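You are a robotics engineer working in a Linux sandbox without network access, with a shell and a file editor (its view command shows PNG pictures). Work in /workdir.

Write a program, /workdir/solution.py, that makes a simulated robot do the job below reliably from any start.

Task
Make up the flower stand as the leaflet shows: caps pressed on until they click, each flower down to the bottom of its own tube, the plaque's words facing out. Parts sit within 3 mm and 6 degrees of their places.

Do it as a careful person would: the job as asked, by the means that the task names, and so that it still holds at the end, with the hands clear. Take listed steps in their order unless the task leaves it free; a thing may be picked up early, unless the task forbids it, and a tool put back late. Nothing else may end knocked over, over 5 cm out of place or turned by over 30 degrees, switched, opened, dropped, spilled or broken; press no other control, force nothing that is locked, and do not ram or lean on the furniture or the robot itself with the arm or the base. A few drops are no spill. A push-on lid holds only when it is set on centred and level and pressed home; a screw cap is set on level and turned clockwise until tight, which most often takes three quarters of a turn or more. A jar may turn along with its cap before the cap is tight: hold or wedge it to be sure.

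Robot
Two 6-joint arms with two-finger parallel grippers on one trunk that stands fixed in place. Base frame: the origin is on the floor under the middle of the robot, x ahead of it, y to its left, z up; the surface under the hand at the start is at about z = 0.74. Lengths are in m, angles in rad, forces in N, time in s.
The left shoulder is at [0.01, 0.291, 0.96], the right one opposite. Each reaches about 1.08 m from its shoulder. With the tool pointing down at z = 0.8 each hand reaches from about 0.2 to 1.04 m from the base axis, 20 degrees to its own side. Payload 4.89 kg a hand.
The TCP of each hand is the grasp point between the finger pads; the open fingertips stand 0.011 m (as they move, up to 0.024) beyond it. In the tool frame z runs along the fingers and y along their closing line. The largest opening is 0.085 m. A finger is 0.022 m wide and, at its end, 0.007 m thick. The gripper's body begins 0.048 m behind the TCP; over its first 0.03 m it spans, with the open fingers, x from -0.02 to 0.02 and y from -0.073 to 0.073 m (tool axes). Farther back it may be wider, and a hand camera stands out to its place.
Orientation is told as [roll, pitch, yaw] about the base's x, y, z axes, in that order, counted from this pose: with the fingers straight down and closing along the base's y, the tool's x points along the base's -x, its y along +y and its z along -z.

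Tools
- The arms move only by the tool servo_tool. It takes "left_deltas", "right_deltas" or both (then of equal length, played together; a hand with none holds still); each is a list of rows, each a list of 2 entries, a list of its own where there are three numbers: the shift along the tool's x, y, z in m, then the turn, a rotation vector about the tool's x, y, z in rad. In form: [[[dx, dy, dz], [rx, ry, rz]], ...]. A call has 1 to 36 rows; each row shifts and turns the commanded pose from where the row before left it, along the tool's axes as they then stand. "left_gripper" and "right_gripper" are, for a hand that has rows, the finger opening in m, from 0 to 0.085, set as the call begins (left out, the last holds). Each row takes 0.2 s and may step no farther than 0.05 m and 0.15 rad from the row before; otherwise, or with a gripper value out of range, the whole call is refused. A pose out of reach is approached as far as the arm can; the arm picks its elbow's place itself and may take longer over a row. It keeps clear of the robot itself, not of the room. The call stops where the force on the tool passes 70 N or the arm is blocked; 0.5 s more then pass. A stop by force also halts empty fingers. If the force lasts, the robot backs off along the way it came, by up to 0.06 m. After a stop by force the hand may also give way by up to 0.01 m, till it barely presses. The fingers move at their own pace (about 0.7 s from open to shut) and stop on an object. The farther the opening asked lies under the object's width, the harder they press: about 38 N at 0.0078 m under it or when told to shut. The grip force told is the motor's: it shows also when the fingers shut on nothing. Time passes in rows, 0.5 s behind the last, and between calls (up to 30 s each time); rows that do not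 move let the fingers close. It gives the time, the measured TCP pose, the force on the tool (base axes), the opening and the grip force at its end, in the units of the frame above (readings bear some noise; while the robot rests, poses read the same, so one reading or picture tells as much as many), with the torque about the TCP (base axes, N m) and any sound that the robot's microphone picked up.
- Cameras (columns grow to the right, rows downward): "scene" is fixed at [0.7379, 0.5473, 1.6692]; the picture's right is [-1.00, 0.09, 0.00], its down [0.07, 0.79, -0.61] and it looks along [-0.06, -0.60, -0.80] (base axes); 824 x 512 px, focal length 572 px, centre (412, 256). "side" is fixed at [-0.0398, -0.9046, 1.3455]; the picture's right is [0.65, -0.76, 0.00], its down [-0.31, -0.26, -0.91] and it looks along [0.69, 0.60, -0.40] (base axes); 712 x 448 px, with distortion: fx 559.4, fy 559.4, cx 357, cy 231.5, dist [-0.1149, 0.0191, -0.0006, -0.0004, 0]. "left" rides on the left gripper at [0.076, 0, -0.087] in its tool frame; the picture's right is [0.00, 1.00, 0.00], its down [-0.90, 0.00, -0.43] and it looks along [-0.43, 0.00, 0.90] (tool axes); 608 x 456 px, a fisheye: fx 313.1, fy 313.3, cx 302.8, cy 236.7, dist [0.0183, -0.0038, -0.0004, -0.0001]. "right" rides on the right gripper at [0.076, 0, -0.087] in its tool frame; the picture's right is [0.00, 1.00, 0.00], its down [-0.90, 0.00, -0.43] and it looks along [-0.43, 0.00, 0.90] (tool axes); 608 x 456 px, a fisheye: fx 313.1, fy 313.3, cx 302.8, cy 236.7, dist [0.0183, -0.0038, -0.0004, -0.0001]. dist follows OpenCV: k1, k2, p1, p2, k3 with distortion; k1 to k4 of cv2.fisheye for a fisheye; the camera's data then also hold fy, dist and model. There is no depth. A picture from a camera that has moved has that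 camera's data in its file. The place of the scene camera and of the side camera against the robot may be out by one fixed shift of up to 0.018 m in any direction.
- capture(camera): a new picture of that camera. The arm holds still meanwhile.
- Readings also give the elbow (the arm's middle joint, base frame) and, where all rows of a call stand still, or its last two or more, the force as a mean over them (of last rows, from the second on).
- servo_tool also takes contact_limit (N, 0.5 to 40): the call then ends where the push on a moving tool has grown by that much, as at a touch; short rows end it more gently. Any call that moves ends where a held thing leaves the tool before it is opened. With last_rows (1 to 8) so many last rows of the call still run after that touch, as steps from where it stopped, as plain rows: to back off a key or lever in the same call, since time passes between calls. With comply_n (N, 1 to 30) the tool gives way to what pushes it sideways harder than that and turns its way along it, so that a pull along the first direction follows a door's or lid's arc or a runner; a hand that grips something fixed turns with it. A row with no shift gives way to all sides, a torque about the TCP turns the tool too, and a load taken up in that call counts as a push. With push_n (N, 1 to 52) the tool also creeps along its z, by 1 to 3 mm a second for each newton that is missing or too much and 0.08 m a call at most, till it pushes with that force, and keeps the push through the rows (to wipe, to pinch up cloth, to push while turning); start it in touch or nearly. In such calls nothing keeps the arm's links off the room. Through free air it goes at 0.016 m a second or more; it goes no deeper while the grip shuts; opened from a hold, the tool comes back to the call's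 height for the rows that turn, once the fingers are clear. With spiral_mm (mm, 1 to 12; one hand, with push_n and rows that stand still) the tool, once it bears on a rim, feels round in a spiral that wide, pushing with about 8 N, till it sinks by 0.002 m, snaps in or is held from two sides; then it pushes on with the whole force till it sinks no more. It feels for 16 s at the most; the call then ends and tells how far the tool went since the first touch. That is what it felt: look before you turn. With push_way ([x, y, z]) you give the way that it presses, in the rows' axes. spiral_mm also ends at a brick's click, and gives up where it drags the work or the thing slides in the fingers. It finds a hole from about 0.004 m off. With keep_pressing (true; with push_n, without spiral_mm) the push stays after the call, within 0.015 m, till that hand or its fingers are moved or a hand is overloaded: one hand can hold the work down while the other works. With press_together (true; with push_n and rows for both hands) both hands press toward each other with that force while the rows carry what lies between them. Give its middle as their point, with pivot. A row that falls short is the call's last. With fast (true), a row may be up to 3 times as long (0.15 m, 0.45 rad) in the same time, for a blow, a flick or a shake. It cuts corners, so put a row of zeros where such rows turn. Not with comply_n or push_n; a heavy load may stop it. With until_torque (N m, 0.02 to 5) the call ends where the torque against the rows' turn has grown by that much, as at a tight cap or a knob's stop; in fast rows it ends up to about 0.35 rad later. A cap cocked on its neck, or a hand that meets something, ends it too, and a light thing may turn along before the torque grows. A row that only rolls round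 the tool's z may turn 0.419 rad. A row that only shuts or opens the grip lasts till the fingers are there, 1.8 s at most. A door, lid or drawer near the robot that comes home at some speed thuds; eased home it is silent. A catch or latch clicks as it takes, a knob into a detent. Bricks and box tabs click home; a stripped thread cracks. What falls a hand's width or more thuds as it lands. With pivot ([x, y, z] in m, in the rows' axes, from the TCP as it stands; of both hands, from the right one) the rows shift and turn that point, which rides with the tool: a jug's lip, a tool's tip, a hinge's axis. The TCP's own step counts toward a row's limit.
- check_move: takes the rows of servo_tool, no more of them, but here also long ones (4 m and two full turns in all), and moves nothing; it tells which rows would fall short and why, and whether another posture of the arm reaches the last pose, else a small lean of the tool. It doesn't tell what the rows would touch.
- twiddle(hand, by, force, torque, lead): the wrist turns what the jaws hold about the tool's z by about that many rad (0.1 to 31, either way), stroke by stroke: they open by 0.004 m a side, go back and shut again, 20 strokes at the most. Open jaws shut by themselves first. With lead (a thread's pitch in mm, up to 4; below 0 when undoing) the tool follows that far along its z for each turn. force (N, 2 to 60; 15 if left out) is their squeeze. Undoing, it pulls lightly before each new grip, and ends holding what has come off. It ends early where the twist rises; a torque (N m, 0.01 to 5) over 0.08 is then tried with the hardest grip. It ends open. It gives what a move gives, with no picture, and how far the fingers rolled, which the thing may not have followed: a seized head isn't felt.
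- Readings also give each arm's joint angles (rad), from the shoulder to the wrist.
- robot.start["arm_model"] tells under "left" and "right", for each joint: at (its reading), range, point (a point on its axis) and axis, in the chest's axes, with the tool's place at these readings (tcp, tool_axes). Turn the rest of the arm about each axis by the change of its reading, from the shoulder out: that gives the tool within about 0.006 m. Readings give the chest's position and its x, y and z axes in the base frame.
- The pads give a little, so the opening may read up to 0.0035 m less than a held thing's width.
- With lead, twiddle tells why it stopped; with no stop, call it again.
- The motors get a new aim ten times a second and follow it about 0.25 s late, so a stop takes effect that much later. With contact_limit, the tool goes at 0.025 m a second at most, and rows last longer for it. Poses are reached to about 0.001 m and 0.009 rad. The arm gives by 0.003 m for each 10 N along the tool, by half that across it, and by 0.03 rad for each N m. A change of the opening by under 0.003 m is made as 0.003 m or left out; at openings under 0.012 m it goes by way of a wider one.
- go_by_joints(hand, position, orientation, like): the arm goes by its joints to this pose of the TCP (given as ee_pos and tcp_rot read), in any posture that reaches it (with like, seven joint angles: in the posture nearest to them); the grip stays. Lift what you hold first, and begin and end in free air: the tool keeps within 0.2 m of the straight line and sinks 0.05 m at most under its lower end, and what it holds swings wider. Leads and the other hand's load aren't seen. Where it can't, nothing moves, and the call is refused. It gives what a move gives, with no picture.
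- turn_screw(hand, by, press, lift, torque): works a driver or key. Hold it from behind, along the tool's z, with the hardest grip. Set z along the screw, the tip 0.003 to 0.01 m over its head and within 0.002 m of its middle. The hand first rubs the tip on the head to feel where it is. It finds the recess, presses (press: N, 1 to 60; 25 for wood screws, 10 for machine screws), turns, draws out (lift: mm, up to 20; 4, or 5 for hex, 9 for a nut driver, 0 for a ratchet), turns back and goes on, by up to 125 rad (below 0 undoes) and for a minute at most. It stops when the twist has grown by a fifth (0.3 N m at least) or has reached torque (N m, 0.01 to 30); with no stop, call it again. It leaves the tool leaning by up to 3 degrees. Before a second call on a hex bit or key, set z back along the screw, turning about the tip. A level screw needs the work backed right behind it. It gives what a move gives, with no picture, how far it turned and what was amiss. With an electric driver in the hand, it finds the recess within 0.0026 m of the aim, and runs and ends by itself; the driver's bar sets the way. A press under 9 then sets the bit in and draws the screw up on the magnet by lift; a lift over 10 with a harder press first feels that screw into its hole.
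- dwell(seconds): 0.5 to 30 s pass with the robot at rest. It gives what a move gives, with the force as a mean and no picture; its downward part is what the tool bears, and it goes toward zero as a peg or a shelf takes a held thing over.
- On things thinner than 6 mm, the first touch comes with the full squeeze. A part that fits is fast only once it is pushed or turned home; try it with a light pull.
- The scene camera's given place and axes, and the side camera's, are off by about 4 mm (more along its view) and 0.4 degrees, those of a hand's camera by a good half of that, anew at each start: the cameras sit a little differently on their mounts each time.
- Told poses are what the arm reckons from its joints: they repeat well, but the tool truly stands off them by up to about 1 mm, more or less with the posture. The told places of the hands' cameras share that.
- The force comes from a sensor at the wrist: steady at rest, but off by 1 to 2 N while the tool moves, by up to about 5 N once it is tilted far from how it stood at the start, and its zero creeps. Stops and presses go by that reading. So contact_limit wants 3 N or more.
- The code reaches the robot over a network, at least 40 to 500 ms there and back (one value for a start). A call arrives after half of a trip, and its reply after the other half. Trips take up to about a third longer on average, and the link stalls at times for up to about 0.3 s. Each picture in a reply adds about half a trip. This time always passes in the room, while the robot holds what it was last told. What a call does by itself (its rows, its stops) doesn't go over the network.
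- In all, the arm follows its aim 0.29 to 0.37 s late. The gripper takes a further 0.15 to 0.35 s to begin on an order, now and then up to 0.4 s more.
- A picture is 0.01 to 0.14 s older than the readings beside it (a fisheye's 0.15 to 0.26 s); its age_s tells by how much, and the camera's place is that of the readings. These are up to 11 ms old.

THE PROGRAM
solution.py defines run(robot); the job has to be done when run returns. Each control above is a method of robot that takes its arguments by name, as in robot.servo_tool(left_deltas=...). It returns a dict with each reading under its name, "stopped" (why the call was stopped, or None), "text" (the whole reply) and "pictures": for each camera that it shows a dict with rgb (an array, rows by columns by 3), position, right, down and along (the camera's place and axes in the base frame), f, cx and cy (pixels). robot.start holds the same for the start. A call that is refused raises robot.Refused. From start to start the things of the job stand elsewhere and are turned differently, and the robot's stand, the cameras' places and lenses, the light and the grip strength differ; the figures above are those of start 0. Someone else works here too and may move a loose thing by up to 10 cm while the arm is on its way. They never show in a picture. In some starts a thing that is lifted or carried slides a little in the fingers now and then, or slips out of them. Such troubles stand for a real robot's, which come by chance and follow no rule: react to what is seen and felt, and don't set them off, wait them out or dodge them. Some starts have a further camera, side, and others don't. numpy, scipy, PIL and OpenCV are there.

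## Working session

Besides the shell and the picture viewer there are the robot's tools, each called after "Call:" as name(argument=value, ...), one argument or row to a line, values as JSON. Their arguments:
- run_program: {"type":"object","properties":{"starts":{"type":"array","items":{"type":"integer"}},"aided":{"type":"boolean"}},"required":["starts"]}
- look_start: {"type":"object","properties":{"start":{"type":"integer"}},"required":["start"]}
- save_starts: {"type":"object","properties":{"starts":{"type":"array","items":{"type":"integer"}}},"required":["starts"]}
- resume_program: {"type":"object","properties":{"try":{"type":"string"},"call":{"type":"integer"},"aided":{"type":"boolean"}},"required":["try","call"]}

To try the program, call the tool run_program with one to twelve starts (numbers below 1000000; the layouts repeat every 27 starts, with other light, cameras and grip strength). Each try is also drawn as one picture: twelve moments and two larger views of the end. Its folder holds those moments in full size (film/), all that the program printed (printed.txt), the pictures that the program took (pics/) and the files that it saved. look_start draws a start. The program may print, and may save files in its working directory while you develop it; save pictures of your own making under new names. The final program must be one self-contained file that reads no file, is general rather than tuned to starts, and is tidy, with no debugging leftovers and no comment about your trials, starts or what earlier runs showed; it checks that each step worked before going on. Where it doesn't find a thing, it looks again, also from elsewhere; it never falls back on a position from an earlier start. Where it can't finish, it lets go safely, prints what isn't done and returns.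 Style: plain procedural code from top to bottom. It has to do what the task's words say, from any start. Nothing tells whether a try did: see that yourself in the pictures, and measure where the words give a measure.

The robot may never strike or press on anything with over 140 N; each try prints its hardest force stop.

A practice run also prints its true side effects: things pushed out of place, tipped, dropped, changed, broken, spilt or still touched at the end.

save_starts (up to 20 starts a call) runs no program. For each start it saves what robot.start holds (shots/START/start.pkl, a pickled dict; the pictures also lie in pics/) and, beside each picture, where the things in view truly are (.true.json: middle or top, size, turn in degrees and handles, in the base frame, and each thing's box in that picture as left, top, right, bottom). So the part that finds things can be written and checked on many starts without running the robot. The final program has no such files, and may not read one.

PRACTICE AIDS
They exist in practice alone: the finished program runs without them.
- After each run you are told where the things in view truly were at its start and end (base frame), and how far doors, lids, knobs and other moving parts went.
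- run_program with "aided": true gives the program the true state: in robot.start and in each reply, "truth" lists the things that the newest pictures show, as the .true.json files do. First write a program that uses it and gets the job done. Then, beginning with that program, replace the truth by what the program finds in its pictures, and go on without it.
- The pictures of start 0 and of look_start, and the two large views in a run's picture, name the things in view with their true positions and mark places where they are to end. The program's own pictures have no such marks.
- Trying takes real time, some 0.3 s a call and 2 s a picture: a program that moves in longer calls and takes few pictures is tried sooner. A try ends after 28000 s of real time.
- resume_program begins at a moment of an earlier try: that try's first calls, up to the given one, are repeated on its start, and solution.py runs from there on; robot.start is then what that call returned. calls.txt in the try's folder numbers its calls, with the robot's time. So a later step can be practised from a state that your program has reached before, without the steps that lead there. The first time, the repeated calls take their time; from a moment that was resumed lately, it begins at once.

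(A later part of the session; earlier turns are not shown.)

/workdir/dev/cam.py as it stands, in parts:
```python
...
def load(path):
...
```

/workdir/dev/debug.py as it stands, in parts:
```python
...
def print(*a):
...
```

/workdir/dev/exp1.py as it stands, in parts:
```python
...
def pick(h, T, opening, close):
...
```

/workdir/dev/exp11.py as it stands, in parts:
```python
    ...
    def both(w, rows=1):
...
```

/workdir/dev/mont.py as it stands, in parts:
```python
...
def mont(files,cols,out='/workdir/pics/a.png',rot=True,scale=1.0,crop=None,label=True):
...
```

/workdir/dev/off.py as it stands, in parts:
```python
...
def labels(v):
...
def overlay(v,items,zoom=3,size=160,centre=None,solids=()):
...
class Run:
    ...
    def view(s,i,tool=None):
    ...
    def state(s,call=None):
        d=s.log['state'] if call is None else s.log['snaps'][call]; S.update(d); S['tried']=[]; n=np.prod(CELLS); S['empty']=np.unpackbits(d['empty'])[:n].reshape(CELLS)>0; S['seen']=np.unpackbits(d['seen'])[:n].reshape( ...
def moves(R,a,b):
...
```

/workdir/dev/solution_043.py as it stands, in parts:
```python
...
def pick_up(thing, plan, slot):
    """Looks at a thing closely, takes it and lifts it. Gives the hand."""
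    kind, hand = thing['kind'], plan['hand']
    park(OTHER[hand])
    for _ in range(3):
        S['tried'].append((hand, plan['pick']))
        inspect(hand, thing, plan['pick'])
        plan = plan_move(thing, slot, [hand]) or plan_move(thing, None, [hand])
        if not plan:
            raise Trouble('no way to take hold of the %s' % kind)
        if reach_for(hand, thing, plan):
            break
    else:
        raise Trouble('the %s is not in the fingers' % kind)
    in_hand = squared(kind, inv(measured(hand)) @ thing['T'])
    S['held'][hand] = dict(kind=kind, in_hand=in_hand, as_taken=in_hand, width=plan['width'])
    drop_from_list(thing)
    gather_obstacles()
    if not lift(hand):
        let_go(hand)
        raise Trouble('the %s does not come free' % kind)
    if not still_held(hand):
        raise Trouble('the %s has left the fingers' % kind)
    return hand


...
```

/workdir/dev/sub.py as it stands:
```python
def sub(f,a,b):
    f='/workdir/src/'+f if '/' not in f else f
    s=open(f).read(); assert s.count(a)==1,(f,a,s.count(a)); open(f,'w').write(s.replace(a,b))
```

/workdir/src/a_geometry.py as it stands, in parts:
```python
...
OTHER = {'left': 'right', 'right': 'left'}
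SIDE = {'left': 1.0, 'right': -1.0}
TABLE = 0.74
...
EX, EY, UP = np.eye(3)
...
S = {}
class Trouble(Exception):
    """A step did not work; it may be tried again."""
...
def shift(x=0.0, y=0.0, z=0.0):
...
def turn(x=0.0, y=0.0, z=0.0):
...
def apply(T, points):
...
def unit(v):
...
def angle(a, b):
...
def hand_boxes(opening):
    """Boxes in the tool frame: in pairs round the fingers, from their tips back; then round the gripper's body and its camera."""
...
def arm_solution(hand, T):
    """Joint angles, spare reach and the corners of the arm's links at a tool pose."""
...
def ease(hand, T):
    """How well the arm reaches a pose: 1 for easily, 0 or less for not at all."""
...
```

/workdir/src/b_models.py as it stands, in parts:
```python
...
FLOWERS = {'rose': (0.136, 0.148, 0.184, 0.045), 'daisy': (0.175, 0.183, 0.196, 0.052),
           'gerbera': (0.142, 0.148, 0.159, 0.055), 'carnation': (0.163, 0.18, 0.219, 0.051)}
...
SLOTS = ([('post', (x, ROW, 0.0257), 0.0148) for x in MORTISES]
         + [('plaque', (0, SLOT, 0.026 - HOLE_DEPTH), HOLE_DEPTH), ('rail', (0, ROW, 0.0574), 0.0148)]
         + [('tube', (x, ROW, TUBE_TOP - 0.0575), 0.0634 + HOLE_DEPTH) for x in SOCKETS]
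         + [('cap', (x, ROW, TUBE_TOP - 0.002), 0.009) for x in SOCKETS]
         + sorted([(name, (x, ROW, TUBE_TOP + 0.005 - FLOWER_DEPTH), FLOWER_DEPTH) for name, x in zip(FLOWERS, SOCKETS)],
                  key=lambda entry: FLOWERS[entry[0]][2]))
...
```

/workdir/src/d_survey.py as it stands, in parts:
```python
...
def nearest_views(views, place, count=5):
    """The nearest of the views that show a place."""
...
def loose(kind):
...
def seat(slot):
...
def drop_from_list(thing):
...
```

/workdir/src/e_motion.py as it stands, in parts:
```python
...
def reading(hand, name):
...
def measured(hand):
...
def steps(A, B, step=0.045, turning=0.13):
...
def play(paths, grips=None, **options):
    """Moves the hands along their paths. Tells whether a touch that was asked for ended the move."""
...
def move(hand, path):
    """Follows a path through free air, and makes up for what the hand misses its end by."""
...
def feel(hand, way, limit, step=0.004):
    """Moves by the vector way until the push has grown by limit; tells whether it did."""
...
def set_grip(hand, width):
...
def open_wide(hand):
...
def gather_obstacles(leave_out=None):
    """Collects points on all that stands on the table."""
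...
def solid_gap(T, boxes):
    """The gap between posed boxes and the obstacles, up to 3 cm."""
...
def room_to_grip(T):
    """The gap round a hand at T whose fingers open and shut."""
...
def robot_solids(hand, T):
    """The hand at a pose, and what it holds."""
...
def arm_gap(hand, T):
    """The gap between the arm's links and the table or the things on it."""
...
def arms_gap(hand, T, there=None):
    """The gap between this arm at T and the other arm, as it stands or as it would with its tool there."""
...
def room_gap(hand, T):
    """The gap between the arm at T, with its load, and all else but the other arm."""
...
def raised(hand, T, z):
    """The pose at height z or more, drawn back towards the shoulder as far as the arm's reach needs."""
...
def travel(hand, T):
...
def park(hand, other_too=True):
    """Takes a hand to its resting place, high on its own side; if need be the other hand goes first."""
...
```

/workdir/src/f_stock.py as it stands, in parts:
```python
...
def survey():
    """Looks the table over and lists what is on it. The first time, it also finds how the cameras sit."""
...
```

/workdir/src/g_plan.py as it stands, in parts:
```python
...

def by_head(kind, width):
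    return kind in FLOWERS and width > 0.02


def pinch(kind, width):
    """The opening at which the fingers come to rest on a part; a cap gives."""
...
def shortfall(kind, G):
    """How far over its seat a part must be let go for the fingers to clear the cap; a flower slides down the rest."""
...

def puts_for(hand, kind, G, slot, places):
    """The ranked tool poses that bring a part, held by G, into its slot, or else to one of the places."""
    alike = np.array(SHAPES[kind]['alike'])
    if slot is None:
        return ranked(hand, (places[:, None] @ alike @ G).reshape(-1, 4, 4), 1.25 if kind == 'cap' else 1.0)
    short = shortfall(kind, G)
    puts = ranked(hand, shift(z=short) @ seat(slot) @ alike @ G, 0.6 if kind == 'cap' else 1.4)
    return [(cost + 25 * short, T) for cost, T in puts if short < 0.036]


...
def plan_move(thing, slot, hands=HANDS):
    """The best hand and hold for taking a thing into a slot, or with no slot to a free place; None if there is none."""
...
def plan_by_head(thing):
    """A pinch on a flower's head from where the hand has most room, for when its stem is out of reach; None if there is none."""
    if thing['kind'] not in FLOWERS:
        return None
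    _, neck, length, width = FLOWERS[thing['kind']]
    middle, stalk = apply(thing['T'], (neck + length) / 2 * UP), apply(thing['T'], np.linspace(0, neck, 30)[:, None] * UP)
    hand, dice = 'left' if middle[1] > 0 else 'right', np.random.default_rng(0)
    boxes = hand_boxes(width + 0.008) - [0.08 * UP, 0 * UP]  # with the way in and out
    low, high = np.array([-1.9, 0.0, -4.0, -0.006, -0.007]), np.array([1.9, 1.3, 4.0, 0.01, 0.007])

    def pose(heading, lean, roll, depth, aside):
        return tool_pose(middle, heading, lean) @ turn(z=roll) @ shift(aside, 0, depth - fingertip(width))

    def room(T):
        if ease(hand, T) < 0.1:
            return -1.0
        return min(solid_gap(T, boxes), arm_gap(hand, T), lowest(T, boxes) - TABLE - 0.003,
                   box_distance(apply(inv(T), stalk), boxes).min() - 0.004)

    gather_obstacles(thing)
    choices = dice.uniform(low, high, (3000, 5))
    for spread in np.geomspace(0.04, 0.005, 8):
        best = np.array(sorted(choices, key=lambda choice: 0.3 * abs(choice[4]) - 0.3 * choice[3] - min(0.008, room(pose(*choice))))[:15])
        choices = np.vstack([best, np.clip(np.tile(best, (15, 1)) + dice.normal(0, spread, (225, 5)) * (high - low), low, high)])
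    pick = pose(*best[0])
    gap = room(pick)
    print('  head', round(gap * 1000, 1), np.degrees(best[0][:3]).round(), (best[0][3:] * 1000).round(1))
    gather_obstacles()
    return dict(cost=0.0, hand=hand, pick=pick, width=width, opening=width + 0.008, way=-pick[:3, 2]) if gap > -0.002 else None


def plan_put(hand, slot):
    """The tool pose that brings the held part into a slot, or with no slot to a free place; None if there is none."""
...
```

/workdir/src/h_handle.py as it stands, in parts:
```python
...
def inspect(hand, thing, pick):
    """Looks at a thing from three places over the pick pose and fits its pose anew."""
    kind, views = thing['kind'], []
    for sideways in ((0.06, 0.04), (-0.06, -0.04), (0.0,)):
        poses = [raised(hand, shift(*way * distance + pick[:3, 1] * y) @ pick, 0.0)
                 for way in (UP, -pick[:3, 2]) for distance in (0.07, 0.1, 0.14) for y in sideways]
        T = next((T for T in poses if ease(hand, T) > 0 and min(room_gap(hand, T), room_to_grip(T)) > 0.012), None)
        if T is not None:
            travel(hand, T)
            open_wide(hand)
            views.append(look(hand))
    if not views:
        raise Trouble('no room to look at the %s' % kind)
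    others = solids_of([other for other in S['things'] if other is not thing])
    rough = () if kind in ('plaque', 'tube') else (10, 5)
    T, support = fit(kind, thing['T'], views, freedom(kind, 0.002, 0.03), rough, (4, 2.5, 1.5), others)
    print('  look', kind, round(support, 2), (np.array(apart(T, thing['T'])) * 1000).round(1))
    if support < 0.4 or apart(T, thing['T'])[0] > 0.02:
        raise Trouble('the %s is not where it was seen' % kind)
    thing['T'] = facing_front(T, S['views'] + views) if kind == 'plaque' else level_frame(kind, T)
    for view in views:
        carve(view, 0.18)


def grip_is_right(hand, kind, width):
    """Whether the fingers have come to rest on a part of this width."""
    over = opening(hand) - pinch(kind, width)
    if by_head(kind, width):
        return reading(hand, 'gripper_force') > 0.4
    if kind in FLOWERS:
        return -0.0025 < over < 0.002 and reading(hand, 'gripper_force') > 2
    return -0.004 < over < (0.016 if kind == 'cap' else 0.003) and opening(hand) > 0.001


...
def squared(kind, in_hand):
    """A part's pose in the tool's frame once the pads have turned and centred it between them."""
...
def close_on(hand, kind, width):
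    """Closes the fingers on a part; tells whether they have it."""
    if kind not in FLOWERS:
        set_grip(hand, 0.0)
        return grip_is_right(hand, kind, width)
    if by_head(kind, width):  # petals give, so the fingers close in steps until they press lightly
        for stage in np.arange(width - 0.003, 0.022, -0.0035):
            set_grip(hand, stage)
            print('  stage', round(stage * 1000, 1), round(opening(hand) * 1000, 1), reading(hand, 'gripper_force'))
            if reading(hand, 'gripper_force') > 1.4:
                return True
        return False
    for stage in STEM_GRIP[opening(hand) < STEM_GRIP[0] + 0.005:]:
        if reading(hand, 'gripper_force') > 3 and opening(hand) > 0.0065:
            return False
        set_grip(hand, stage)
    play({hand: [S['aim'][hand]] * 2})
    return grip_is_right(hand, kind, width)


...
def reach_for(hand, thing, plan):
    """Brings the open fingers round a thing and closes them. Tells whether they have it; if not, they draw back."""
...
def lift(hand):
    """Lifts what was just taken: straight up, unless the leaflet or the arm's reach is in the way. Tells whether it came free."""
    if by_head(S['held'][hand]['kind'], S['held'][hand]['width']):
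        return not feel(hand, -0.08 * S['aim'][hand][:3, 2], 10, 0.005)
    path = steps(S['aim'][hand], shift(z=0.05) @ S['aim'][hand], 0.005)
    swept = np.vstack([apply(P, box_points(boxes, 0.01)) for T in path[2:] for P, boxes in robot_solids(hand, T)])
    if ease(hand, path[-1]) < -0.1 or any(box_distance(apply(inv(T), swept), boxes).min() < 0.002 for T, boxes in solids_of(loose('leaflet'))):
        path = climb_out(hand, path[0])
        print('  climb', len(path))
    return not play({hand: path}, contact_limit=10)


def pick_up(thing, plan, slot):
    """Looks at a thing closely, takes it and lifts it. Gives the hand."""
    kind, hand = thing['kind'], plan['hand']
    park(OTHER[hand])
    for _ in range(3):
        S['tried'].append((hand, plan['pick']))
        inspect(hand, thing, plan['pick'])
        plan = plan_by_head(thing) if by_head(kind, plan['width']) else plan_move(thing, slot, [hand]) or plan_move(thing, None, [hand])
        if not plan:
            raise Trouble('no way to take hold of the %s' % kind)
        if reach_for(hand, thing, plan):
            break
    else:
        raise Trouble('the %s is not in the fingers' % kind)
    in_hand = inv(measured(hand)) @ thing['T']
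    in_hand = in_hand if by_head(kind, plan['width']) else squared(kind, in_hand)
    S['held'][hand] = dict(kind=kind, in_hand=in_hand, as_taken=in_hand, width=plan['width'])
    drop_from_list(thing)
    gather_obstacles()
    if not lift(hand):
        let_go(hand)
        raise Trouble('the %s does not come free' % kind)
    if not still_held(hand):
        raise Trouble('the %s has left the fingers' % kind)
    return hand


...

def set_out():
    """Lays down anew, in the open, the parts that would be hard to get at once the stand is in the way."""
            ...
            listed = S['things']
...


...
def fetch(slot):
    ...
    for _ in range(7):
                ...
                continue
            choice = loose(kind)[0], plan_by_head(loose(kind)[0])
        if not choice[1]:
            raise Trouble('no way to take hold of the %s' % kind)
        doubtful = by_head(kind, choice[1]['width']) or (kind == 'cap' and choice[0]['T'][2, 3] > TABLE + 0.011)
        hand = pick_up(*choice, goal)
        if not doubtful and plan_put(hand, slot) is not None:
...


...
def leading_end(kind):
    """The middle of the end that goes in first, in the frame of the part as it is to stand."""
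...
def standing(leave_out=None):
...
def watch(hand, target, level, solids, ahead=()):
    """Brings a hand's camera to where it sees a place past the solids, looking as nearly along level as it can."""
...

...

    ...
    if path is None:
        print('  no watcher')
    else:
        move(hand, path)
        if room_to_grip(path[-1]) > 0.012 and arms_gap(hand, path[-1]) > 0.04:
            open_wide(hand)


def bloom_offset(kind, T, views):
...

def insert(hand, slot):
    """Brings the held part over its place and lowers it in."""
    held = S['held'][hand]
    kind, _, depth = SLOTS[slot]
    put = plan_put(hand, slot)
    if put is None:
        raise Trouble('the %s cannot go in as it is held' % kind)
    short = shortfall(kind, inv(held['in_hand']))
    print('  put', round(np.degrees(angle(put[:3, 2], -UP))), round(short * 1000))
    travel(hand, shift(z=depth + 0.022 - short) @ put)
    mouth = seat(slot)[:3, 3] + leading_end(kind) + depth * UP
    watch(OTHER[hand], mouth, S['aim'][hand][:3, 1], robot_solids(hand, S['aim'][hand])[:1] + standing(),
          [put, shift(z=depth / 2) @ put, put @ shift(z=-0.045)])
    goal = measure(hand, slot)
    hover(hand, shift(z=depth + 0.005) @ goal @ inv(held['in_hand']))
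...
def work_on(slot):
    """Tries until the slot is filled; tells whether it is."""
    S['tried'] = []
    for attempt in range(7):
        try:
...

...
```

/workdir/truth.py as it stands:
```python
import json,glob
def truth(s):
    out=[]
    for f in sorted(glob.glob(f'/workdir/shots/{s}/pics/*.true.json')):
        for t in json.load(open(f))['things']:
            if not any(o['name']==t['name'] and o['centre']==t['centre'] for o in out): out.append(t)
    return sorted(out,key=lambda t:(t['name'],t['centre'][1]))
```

View /workdir/pics/a.png

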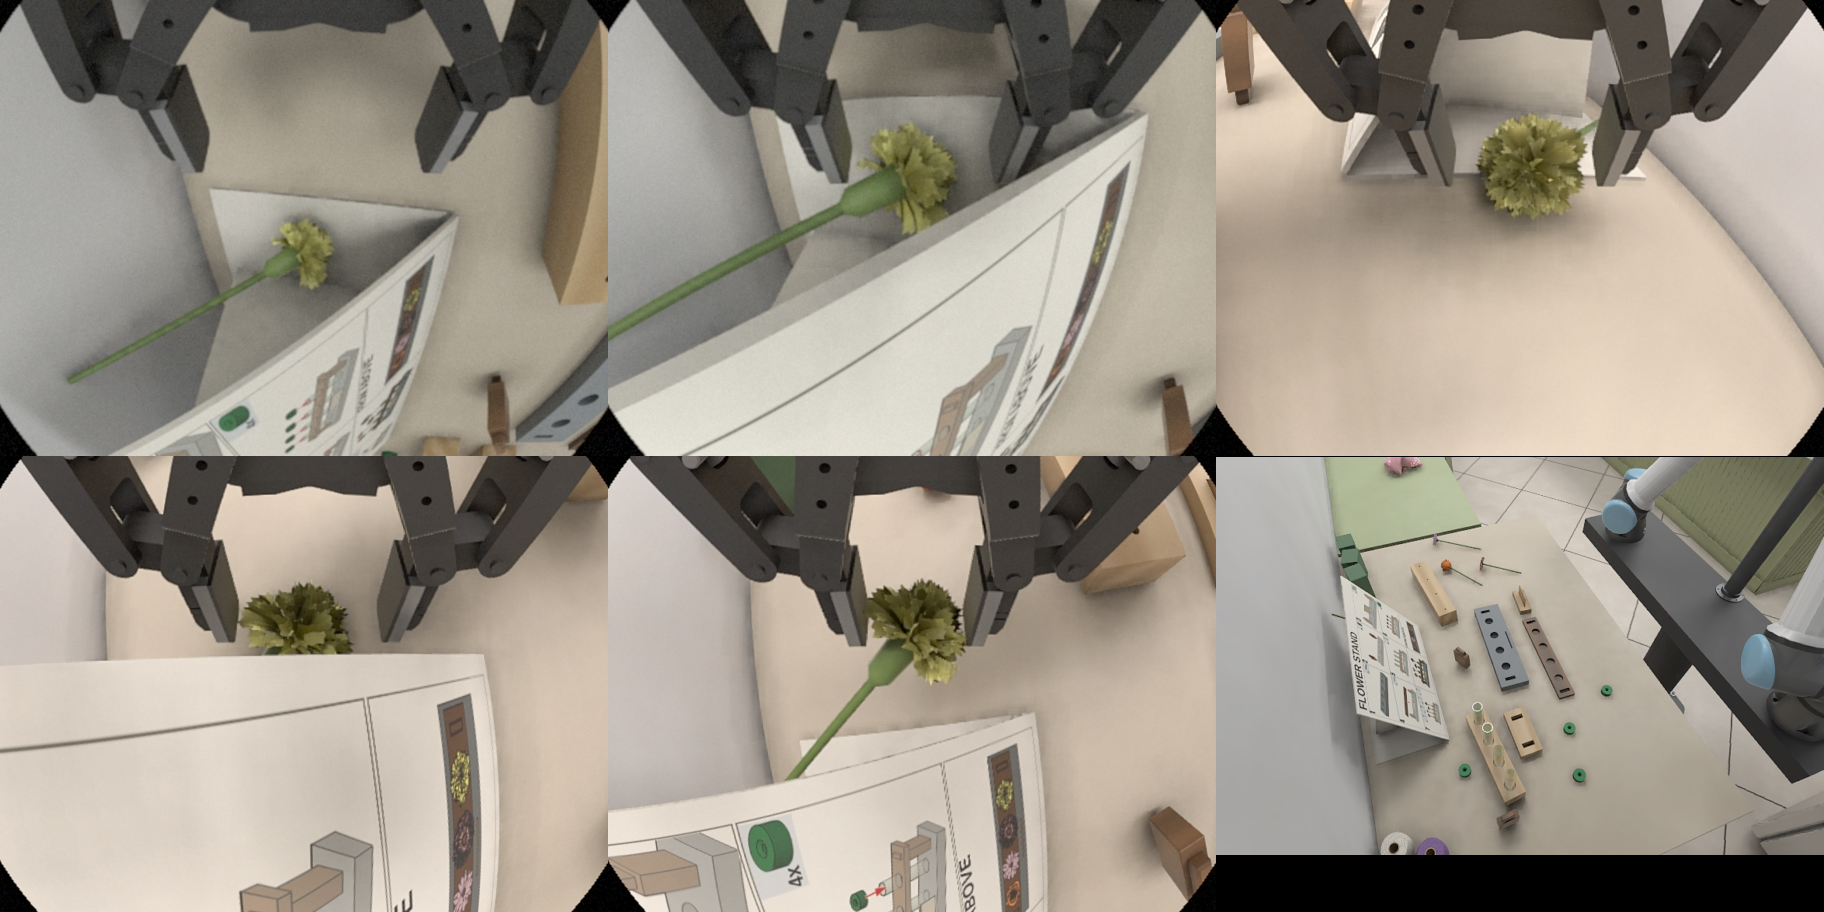

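```bash
cd /workdir; cat > /tmp/b.py <<'E'
exec(open('/workdir/dev/off.py').read())
for run in ('043_start38','041_start41'):
    S.clear(); S.update(pickle.load(open('/tmp/st_%s.pkl'%run,'rb'))); th=loose('carnation')[0]
    S['things']=[t for t in S['things'] if t['kind'] not in ('rose','daisy','gerbera')]
    p=plan_by_head(th); T=p['pick']; hand='right'; S['reading']={'right_gripper_width':0.045,'left_gripper_width':0.085}
    for way in (UP,-T[:3,2],unit(-T[:3,2]-EX),unit(UP-EX-T[:3,2])):
        for d in (0.07,0.1,0.14):
            P=raised(hand,shift(*way*d)@T,0); print(way,d,round(ease(hand,P),2),round(arm_gap(hand,P)*1e3),round(room_to_grip(P)*1e3),np.degrees(arm_solution(hand,P)[0]).round())
    gather_obstacles(th)
    for a in range(-180,-60,15):
        d=np.array([math.cos(np.radians(a)),math.sin(np.radians(a)),0.12])
        out=[]
        for s in (0.01,0.02,0.04,0.06,0.08,0.1,0.12):
            P=shift(*d*s)@T; out.append('%d/%d/%.1f'%(solid_gap(P,hand_boxes(0.045))*1e3,arm_gap(hand,P)*1e3,ease(hand,P)))
        print(a,*out)
    for d in (p['way']*(1,1,0),):
        for s in (0.02,0.04,0.06,0.08,0.1):
            T0=th['T']; th['T']=shift(*unit(d)*s)@T0; q=plan_move(th,None); print(s,q and round(q['cost'],2)); th['T']=T0
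E
python /tmp/b.py
```

```text
  head 8.1 [  61.   48. -182.] [8.7 1.1]
[0. 0. 1.] 0.07 0.24 130 2 [ -1.  76.  29. 133. 131. 127.]
[0. 0. 1.] 0.1 0.23 145 4 [ -1.  74.  29. 131. 131. 127.]
[0. 0. 1.] 0.14 0.19 145 13 [ -1.  72.  28. 127. 131. 127.]
[-0.36 -0.65  0.67] 0.07 0.78 107 26 [ -4.  71.  44. 140. 132. 124.]
[-0.36 -0.65  0.67] 0.1 1.0 127 30 [ -5.  67.  49. 140. 133. 122.]
[-0.36 -0.65  0.67] 0.14 1.0 145 30 [ -7.  62.  54. 138. 133. 119.]
[-0.83 -0.39  0.41] 0.07 1.0 31 14 [ -3.  67.  54. 148. 132. 125.]
[-0.83 -0.39  0.41] 0.1 1.0 43 15 [ -4.  63.  62. 150. 132. 124.]
[-0.83 -0.39  0.41] 0.14 1.0 117 9 [ -5.  57.  71. 152. 133. 122.]
[-0.61 -0.29  0.74] 0.07 1.0 112 21 [ -2.  68.  49. 143. 131. 126.]
[-0.61 -0.29  0.74] 0.1 1.0 134 30 [ -3.  63.  55. 144. 132. 125.]
[-0.61 -0.29  0.74] 0.14 1.0 145 30 [ -4.  57.  62. 145. 132. 124.]
-180 11/17/0.4 6/18/0.5 3/12/0.9 4/10/1.0 6/12/1.0 5/14/1.0 0/16/1.0
-165 13/17/0.4 10/19/0.5 10/12/0.9 3/10/1.0 -2/12/1.0 -7/14/1.0 -5/16/1.0
-150 15/17/0.3 15/20/0.5 7/14/0.8 0/11/1.0 -5/12/1.0 -6/14/1.0 -6/16/1.0
-135 17/18/0.3 19/20/0.5 7/16/0.7 0/13/1.0 -1/13/1.0 -3/14/1.0 -6/16/1.0
-120 20/18/0.3 22/20/0.4 15/20/0.6 7/18/0.8 5/18/1.0 4/17/1.0 -1/17/1.0
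-105 21/18/0.3 26/20/0.3 23/24/0.5 22/26/0.6 16/27/0.7 13/26/0.8 10/26/1.0
-90 21/18/0.2 30/20/0.2 30/24/0.3 30/28/0.3 30/32/0.4 29/36/0.4 19/39/0.4
-75 20/18/0.2 29/20/0.2 30/24/0.1 30/27/0.1 22/25/0.0 8/17/-0.0 -5/13/-0.1
0.02 None
0.04 None
0.06 None
0.08 1.07
0.1 0.8
  head 0.8 [  73.   60. -202.] [-2.5  2.5]
[0. 0. 1.] 0.07 0.21 34 -7 [-11.  77.  28. 115. 149.  79.]
[0. 0. 1.] 0.1 0.21 137 -7 [-11.  75.  28. 113. 149.  79.]
[0. 0. 1.] 0.14 0.18 145 -6 [-11.  73.  27. 109. 149.  79.]
[-0.25 -0.83  0.51] 0.07 0.44 7 22 [-15.  75.  35. 114. 150.  72.]
[-0.25 -0.83  0.51] 0.1 0.53 17 22 [-17.  73.  38. 111. 150.  68.]
[-0.25 -0.83  0.51] 0.14 0.6 -6 25 [-19.  70.  40. 106. 150.  64.]
[-0.79 -0.52  0.32] 0.07 0.6 15 -1 [-14.  70.  51. 124. 150.  73.]
[-0.79 -0.52  0.32] 0.1 0.6 14 -3 [-16.  65.  58. 125. 150.  70.]
[-0.79 -0.52  0.32] 0.14 0.6 24 -2 [-18.  60.  66. 124. 150.  66.]
[-0.59 -0.39  0.71] 0.07 0.61 41 -3 [-13.  70.  46. 122. 149.  75.]
[-0.59 -0.39  0.71] 0.1 0.6 108 4 [-14.  65.  52. 121. 150.  73.]
[-0.59 -0.39  0.71] 0.14 0.6 136 30 [-16.  59.  59. 119. 150.  70.]
-180 -1/9/0.3 -2/10/0.5 -4/14/0.6 -3/2/0.6 -9/-5/0.6 -13/-8/0.6 -11/-6/0.6
-165 0/9/0.3 0/11/0.5 -2/15/0.6 -5/3/0.6 -11/-4/0.6 -13/-8/0.6 -12/-6/0.6
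-150 2/8/0.3 1/12/0.4 1/16/0.6 -2/4/0.6 -4/-3/0.6 -13/-7/0.6 -12/-6/0.6
-135 4/6/0.3 5/11/0.4 9/17/0.6 8/10/0.6 1/2/0.6 -8/-3/0.6 -11/-5/0.6
-120 5/4/0.2 8/6/0.3 18/7/0.5 22/13/0.6 11/10/0.6 3/6/0.6 -3/-1/0.6
-105 6/1/0.2 11/0/0.2 20/-2/0.3 20/-1/0.4 2/3/0.4 0/2/0.5 -1/-13/0.5
-90 7/0/0.2 15/-3/0.1 10/-13/0.1 4/-16/0.1 0/-17/0.1 -12/-15/0.1 -19/-16/-0.0
-75 6/-3/0.1 12/-7/0.1 0/-22/-0.0 -6/-32/-0.1 -15/-37/-0.3 -22/-41/-0.4 -26/-41/-0.5
0.02 None
0.04 None
0.06 2.02
0.08 1.44
0.1 1.02
```

```bash
cd /workdir; cat > /tmp/e.py <<'E'
exec(open('/workdir/dev/sub.py').read())
sub('g_plan.py', '''def by_head(kind, width):
    return kind in FLOWERS and width > 0.02


''', '')
sub('g_plan.py', '''from where the hand has most room, for when its stem is out of reach; None if there is none."""
    if thing['kind'] not in FLOWERS:
        return None
''', '''from where the hand has most room; None if there is none."""
''')
sub('g_plan.py', """    def room(T):
        if ease(hand, T) < 0.1:""", """    def merit(choice):
        T = pose(*choice)
        return min(0.008, room(T)) + 0.3 * (choice[3] - abs(choice[4])) - 0.006 * abs(T[:3, 1] @ thing['T'][:3, 2])

    def room(T):
        if ease(hand, T) < 0.1:""")
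sub('g_plan.py', "sorted(choices, key=lambda choice: 0.3 * abs(choice[4]) - 0.3 * choice[3] - min(0.008, room(pose(*choice))))[:15]", "sorted(choices, key=merit, reverse=True)[:15]")
sub('h_handle.py', """    if by_head(kind, width):
        return reading(hand, 'gripper_force') > 0.4
""", "")
sub('h_handle.py', "    if by_head(kind, width):  # petals give, so the fingers close in steps until they press lightly", "    if width > 0.02:  # on a flower's head, in steps until the fingers press lightly")
sub('h_handle.py', "plan_by_head(thing) if by_head(kind, plan['width']) else plan_move", "plan_move")
sub('h_handle.py', """    in_hand = inv(measured(hand)) @ thing['T']
    in_hand = in_hand if by_head(kind, plan['width']) else squared(kind, in_hand)
""", """    in_hand = squared(kind, inv(measured(hand)) @ thing['T'])
""")
sub('h_handle.py', """    if by_head(S['held'][hand]['kind'], S['held'][hand]['width']):
        return not feel(hand, -0.08 * S['aim'][hand][:3, 2], 10, 0.005)
""", "")
sub('h_handle.py', """            choice = loose(kind)[0], plan_by_head(loose(kind)[0])
        if not choice[1]:
            raise Trouble('no way to take hold of the %s' % kind)
        doubtful = by_head(kind, choice[1]['width']) or (kind == 'cap' and choice[0]['T'][2, 3] > TABLE + 0.011)
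""", """            if kind in FLOWERS and draw_out(loose(kind)[0]):
                continue
            raise Trouble('no way to take hold of the %s' % kind)
        doubtful = kind == 'cap' and choice[0]['T'][2, 3] > TABLE + 0.011
""")
sub('h_handle.py', "for way in (UP, -pick[:3, 2]) for distance", "for way in (UP, -pick[:3, 2], unit(UP - EX - pick[:3, 2])) for distance")
sub('h_handle.py', '''def set_out():''', '''def low_way_out(hand):
    """The longest clear path of up to 10 cm that takes the hand back just over the table."""
    T, paths = S['aim'][hand], []
    least = min(room_gap(hand, T), 0.004) - 0.001
    for veer in (0.0, -0.25, 0.25, -0.5, 0.5):
        back = apply(turn(z=veer), unit(-T[:3, 2] * (1, 1, 0)))
        path = steps(T, shift(*0.1 * back + 0.01 * UP) @ T, 0.005)
        paths.append([T, *itertools.takewhile(lambda P: ease(hand, P) > 0 and room_gap(hand, P) >= least, path)])
    return max(paths, key=len)


def draw_out(thing):
    """Drags a flower whose stem is out of reach some way into the open by its head, and looks anew. Tells whether it could try."""
    plan = plan_by_head(thing)
    if plan:
        park(OTHER[plan['hand']])
        inspect(plan['hand'], thing, plan['pick'])
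        plan = plan_by_head(thing)
    if not plan:
        return False
    hand = plan['hand']
    try:
        if reach_for(hand, thing, plan):
            drop_from_list(thing)
            gather_obstacles()
            play({hand: low_way_out(hand)}, contact_limit=8)
    except Trouble as trouble:
        print('TROUBLE', trouble)
    print('  drawn', (measured(hand) - plan['pick'])[:3, 3].round(3), reading(hand, 'gripper_force'))
    set_grip(hand, plan['opening'])
    feel(hand, 0.06 * plan['way'], 8, 0.005)
    survey()
    return True


def set_out():''')
# a put must leave the other hand a view
sub('g_plan.py', """    return [(cost + 25 * short, T) for cost, T in puts if short < 0.036]""",
"""    puts = [(cost + 25 * short + 0.4 * max(0.0, SIDE[hand] * T[1, 2]) ** 2, T) for cost, T in puts if short < 0.036]
    return sorted(puts, key=lambda item: item[0])""")
E
python /tmp/e.py; grep -n "def watch" -A22 src/h_handle.py | head -5; python /tmp/b.py 2>&1 | grep -v "^\[\|^-"
```

```text
316:def watch(hand, target, level, solids, ahead=()):
317-    """Brings a hand's camera to where it sees a place past the solids, looking as nearly along level as it can."""
318-    level = unit(level * (1, 1, 0))
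319-    spots = target + 0.012 * np.array([UP, 2 * UP, UP + np.cross(level, UP), UP - np.cross(level, UP), 0.3 * UP])
320-
  head 8.0 [  56.   48. -179.] [8.4 0.2]
0.02 None
0.04 None
0.06 None
0.08 0.8
0.1 0.61
  head 0.0 [  73.   61. -193.] [-4.   4.1]
0.02 None
0.04 None
0.06 2.02
0.08 1.45
0.1 1.02
```

```bash
cd /workdir; cat > /tmp/e.py <<'E'
exec(open('/workdir/dev/sub.py').read())
sub('g_plan.py', """    puts = [(cost + 25 * short + 0.4 * max(0.0, SIDE[hand] * T[1, 2]) ** 2, T) for cost, T in puts if short < 0.036]
    return sorted(puts, key=lambda item: item[0])""",
"""    puts = [(cost + 25 * short + blinding(hand, T), T) for cost, T in puts if short < 0.036]
    return sorted(puts, key=lambda item: item[0])""")
sub('g_plan.py', '''def puts_for(hand''', '''def blinding(hand, T):
    """A cost for leaving the other hand no view: this one reaches in from its side, or much as when it found none."""
    return 0.4 * max(0.0, SIDE[hand] * T[1, 2]) ** 2 + sum(other == hand and P[:3, 2] @ T[:3, 2] > 0.8 for other, P in S['blind'])


def puts_for(hand''')
sub('h_handle.py', '''looking as nearly along level as it can."""''', '''looking as nearly along level as it can.

    Tells whether there is such a view.
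    """''')
sub('h_handle.py', """        print('  no watcher')
    else:
        move(hand, path)
        if room_to_grip(path[-1]) > 0.012 and arms_gap(hand, path[-1]) > 0.04:
            open_wide(hand)
""", """        print('  no watcher')
        return False
    move(hand, path)
    if room_to_grip(path[-1]) > 0.012 and arms_gap(hand, path[-1]) > 0.04:
        open_wide(hand)
    return True
""")
sub('h_handle.py', '''def insert(hand, slot):
    """Brings the held part over its place and lowers it in."""
    held = S['held'][hand]
    kind, _, depth = SLOTS[slot]
    put = plan_put(hand, slot)
    if put is None:
        raise Trouble('the %s cannot go in as it is held' % kind)
    short = shortfall(kind, inv(held['in_hand']))
    print('  put', round(np.degrees(angle(put[:3, 2], -UP))), round(short * 1000))
    travel(hand, shift(z=depth + 0.022 - short) @ put)
    mouth = seat(slot)[:3, 3] + leading_end(kind) + depth * UP
    watch(OTHER[hand], mouth, S['aim'][hand][:3, 1], robot_solids(hand, S['aim'][hand])[:1] + standing(),
          [put, shift(z=depth / 2) @ put, put @ shift(z=-0.045)])
''', '''def bring(hand, slot):
    """Brings the held part over its place, and the other hand's camera to where it sees both."""
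    kind, _, depth = SLOTS[slot]
    short, mouth = shortfall(kind, inv(S['held'][hand]['in_hand'])), seat(slot)[:3, 3] + leading_end(kind) + depth * UP
    for _ in range(3):
        put = plan_put(hand, slot)
        if put is None:
            raise Trouble('the %s cannot go in as it is held' % kind)
        print('  put', round(np.degrees(angle(put[:3, 2], -UP))), round(short * 1000))
        travel(hand, shift(z=depth + 0.022 - short) @ put)
        if watch(OTHER[hand], mouth, put[:3, 1], robot_solids(hand, S['aim'][hand])[:1] + standing(),
                 [put, shift(z=depth / 2) @ put, put @ shift(z=-0.045)]):
            return
        S['blind'].append((hand, put))


def insert(hand, slot):
    """Brings the held part over its place and lowers it in."""
    held = S['held'][hand]
    kind, _, depth = SLOTS[slot]
    bring(hand, slot)
''')
sub('h_handle.py', "    S['tried'] = []\n", "    S['tried'], S['blind'] = [], []\n")
E
python /tmp/e.py; sed -i "s/S\['tried'\]=\[\];/S['tried']=[]; S['blind']=[];/" dev/off.py; grep -v "  base \[" runs/043_start36/log.txt | sed 's/  */ /g' | cut -c1-100 | awk '/FILL 2/,0' | head -40; cat > /tmp/a.py <<'E'
exec(open('/workdir/dev/off.py').read())
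R=Run('043_start36'); R.state(); V=R.log['views']
i=[k for k,l in enumerate(R.log['lines']) if 'TROUBLE' in l][0]
ids=[k for k,v in enumerate(V) if v['line']>i][:24]; print(ids,[V[k]['line'] for k in ids])
c=np.array([0.6,-0.36,0.752])
vs=nearest_views([R.view(k) for k in ids],c,4); print([v['id'] for v in vs])
ims=[overlay(v,[],3,130,c) for v in vs]+[overlay(dict(v,rgb=labels(v)[:,:,::-1]),[],3,130,c) for v in vs]
mont(ims,4)
E
python /tmp/a.py
```

```text
31 FILL 2 plaque call 116 t 243
32 look plaque 0.85 [0.5 7.2]
33 plan right 0.1 [ 0.633 -0.36 0.8 ] 0 0.027 [0. 0. 1.]
34 there 60 0.89
35 grip 2.8 34.0
36 TROUBLE stopped in row 10 (right hand): the held thing left the tool
37 base found 0.94
38 missing []
39 FILL 2 plaque call 162 t 340
40 TROUBLE no way to take hold of the plaque
41 short 3.5 4 [0.3, -0.5, -0.9]
42 base found 0.93
43 missing ['plaque']
44 base found 0.93
45 missing ['carnation']
46 FILL 2 plaque call 239 t 530
47 aside rail
48 look rail 0.96 [0.8 5.6]
49 plan left 0.02 [ 0.771 -0.058 0.764] 0 0.072 [0. 0. 1.]
50 there 166 0.97
51 grip 48.0 37.9
52 put down [0.531 0.34 0.762] 0
53 TROUBLE no way to take hold of the plaque
54 short 3.6 7 [-0.1, 0.0, -0.2]
55 base found 0.94
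56 missing []
57 FILL 2 plaque call 284 t 628
58 aside gerbera
59 short 3.2 6 [-0.1, 0.1, 1.0]
60 look gerbera 0.95 [1.8 6.3]
61 plan right 0.05 [ 0.735 -0.605 0.778] 5 0.029 [0. 0. 1.]
62 there 74 0.94
63 grip 4.3 5.3
64 put down [0.48 0.12 0.78] 5
65 TROUBLE no way to take hold of the plaque
66 base found 0.93
67 missing ['plaque']
68 short 3.7 6 [-2.1, 1.7, 0.4]
69 base found 0.94
70 missing []
[42, 43, 44, 45, 46, 47, 48, 49, 50, 51, 52, 53, 54, 55, 56, 57, 58, 59, 60, 61, 62, 63, 64, 65] [37, 37, 37, 37, 37, 37, 37, 37, 37, 37, 37, 37, 42, 42, 42, 42, 42, 42, 42, 42, 42, 42, 42, 42]
[57, 45, 63, 51]
```

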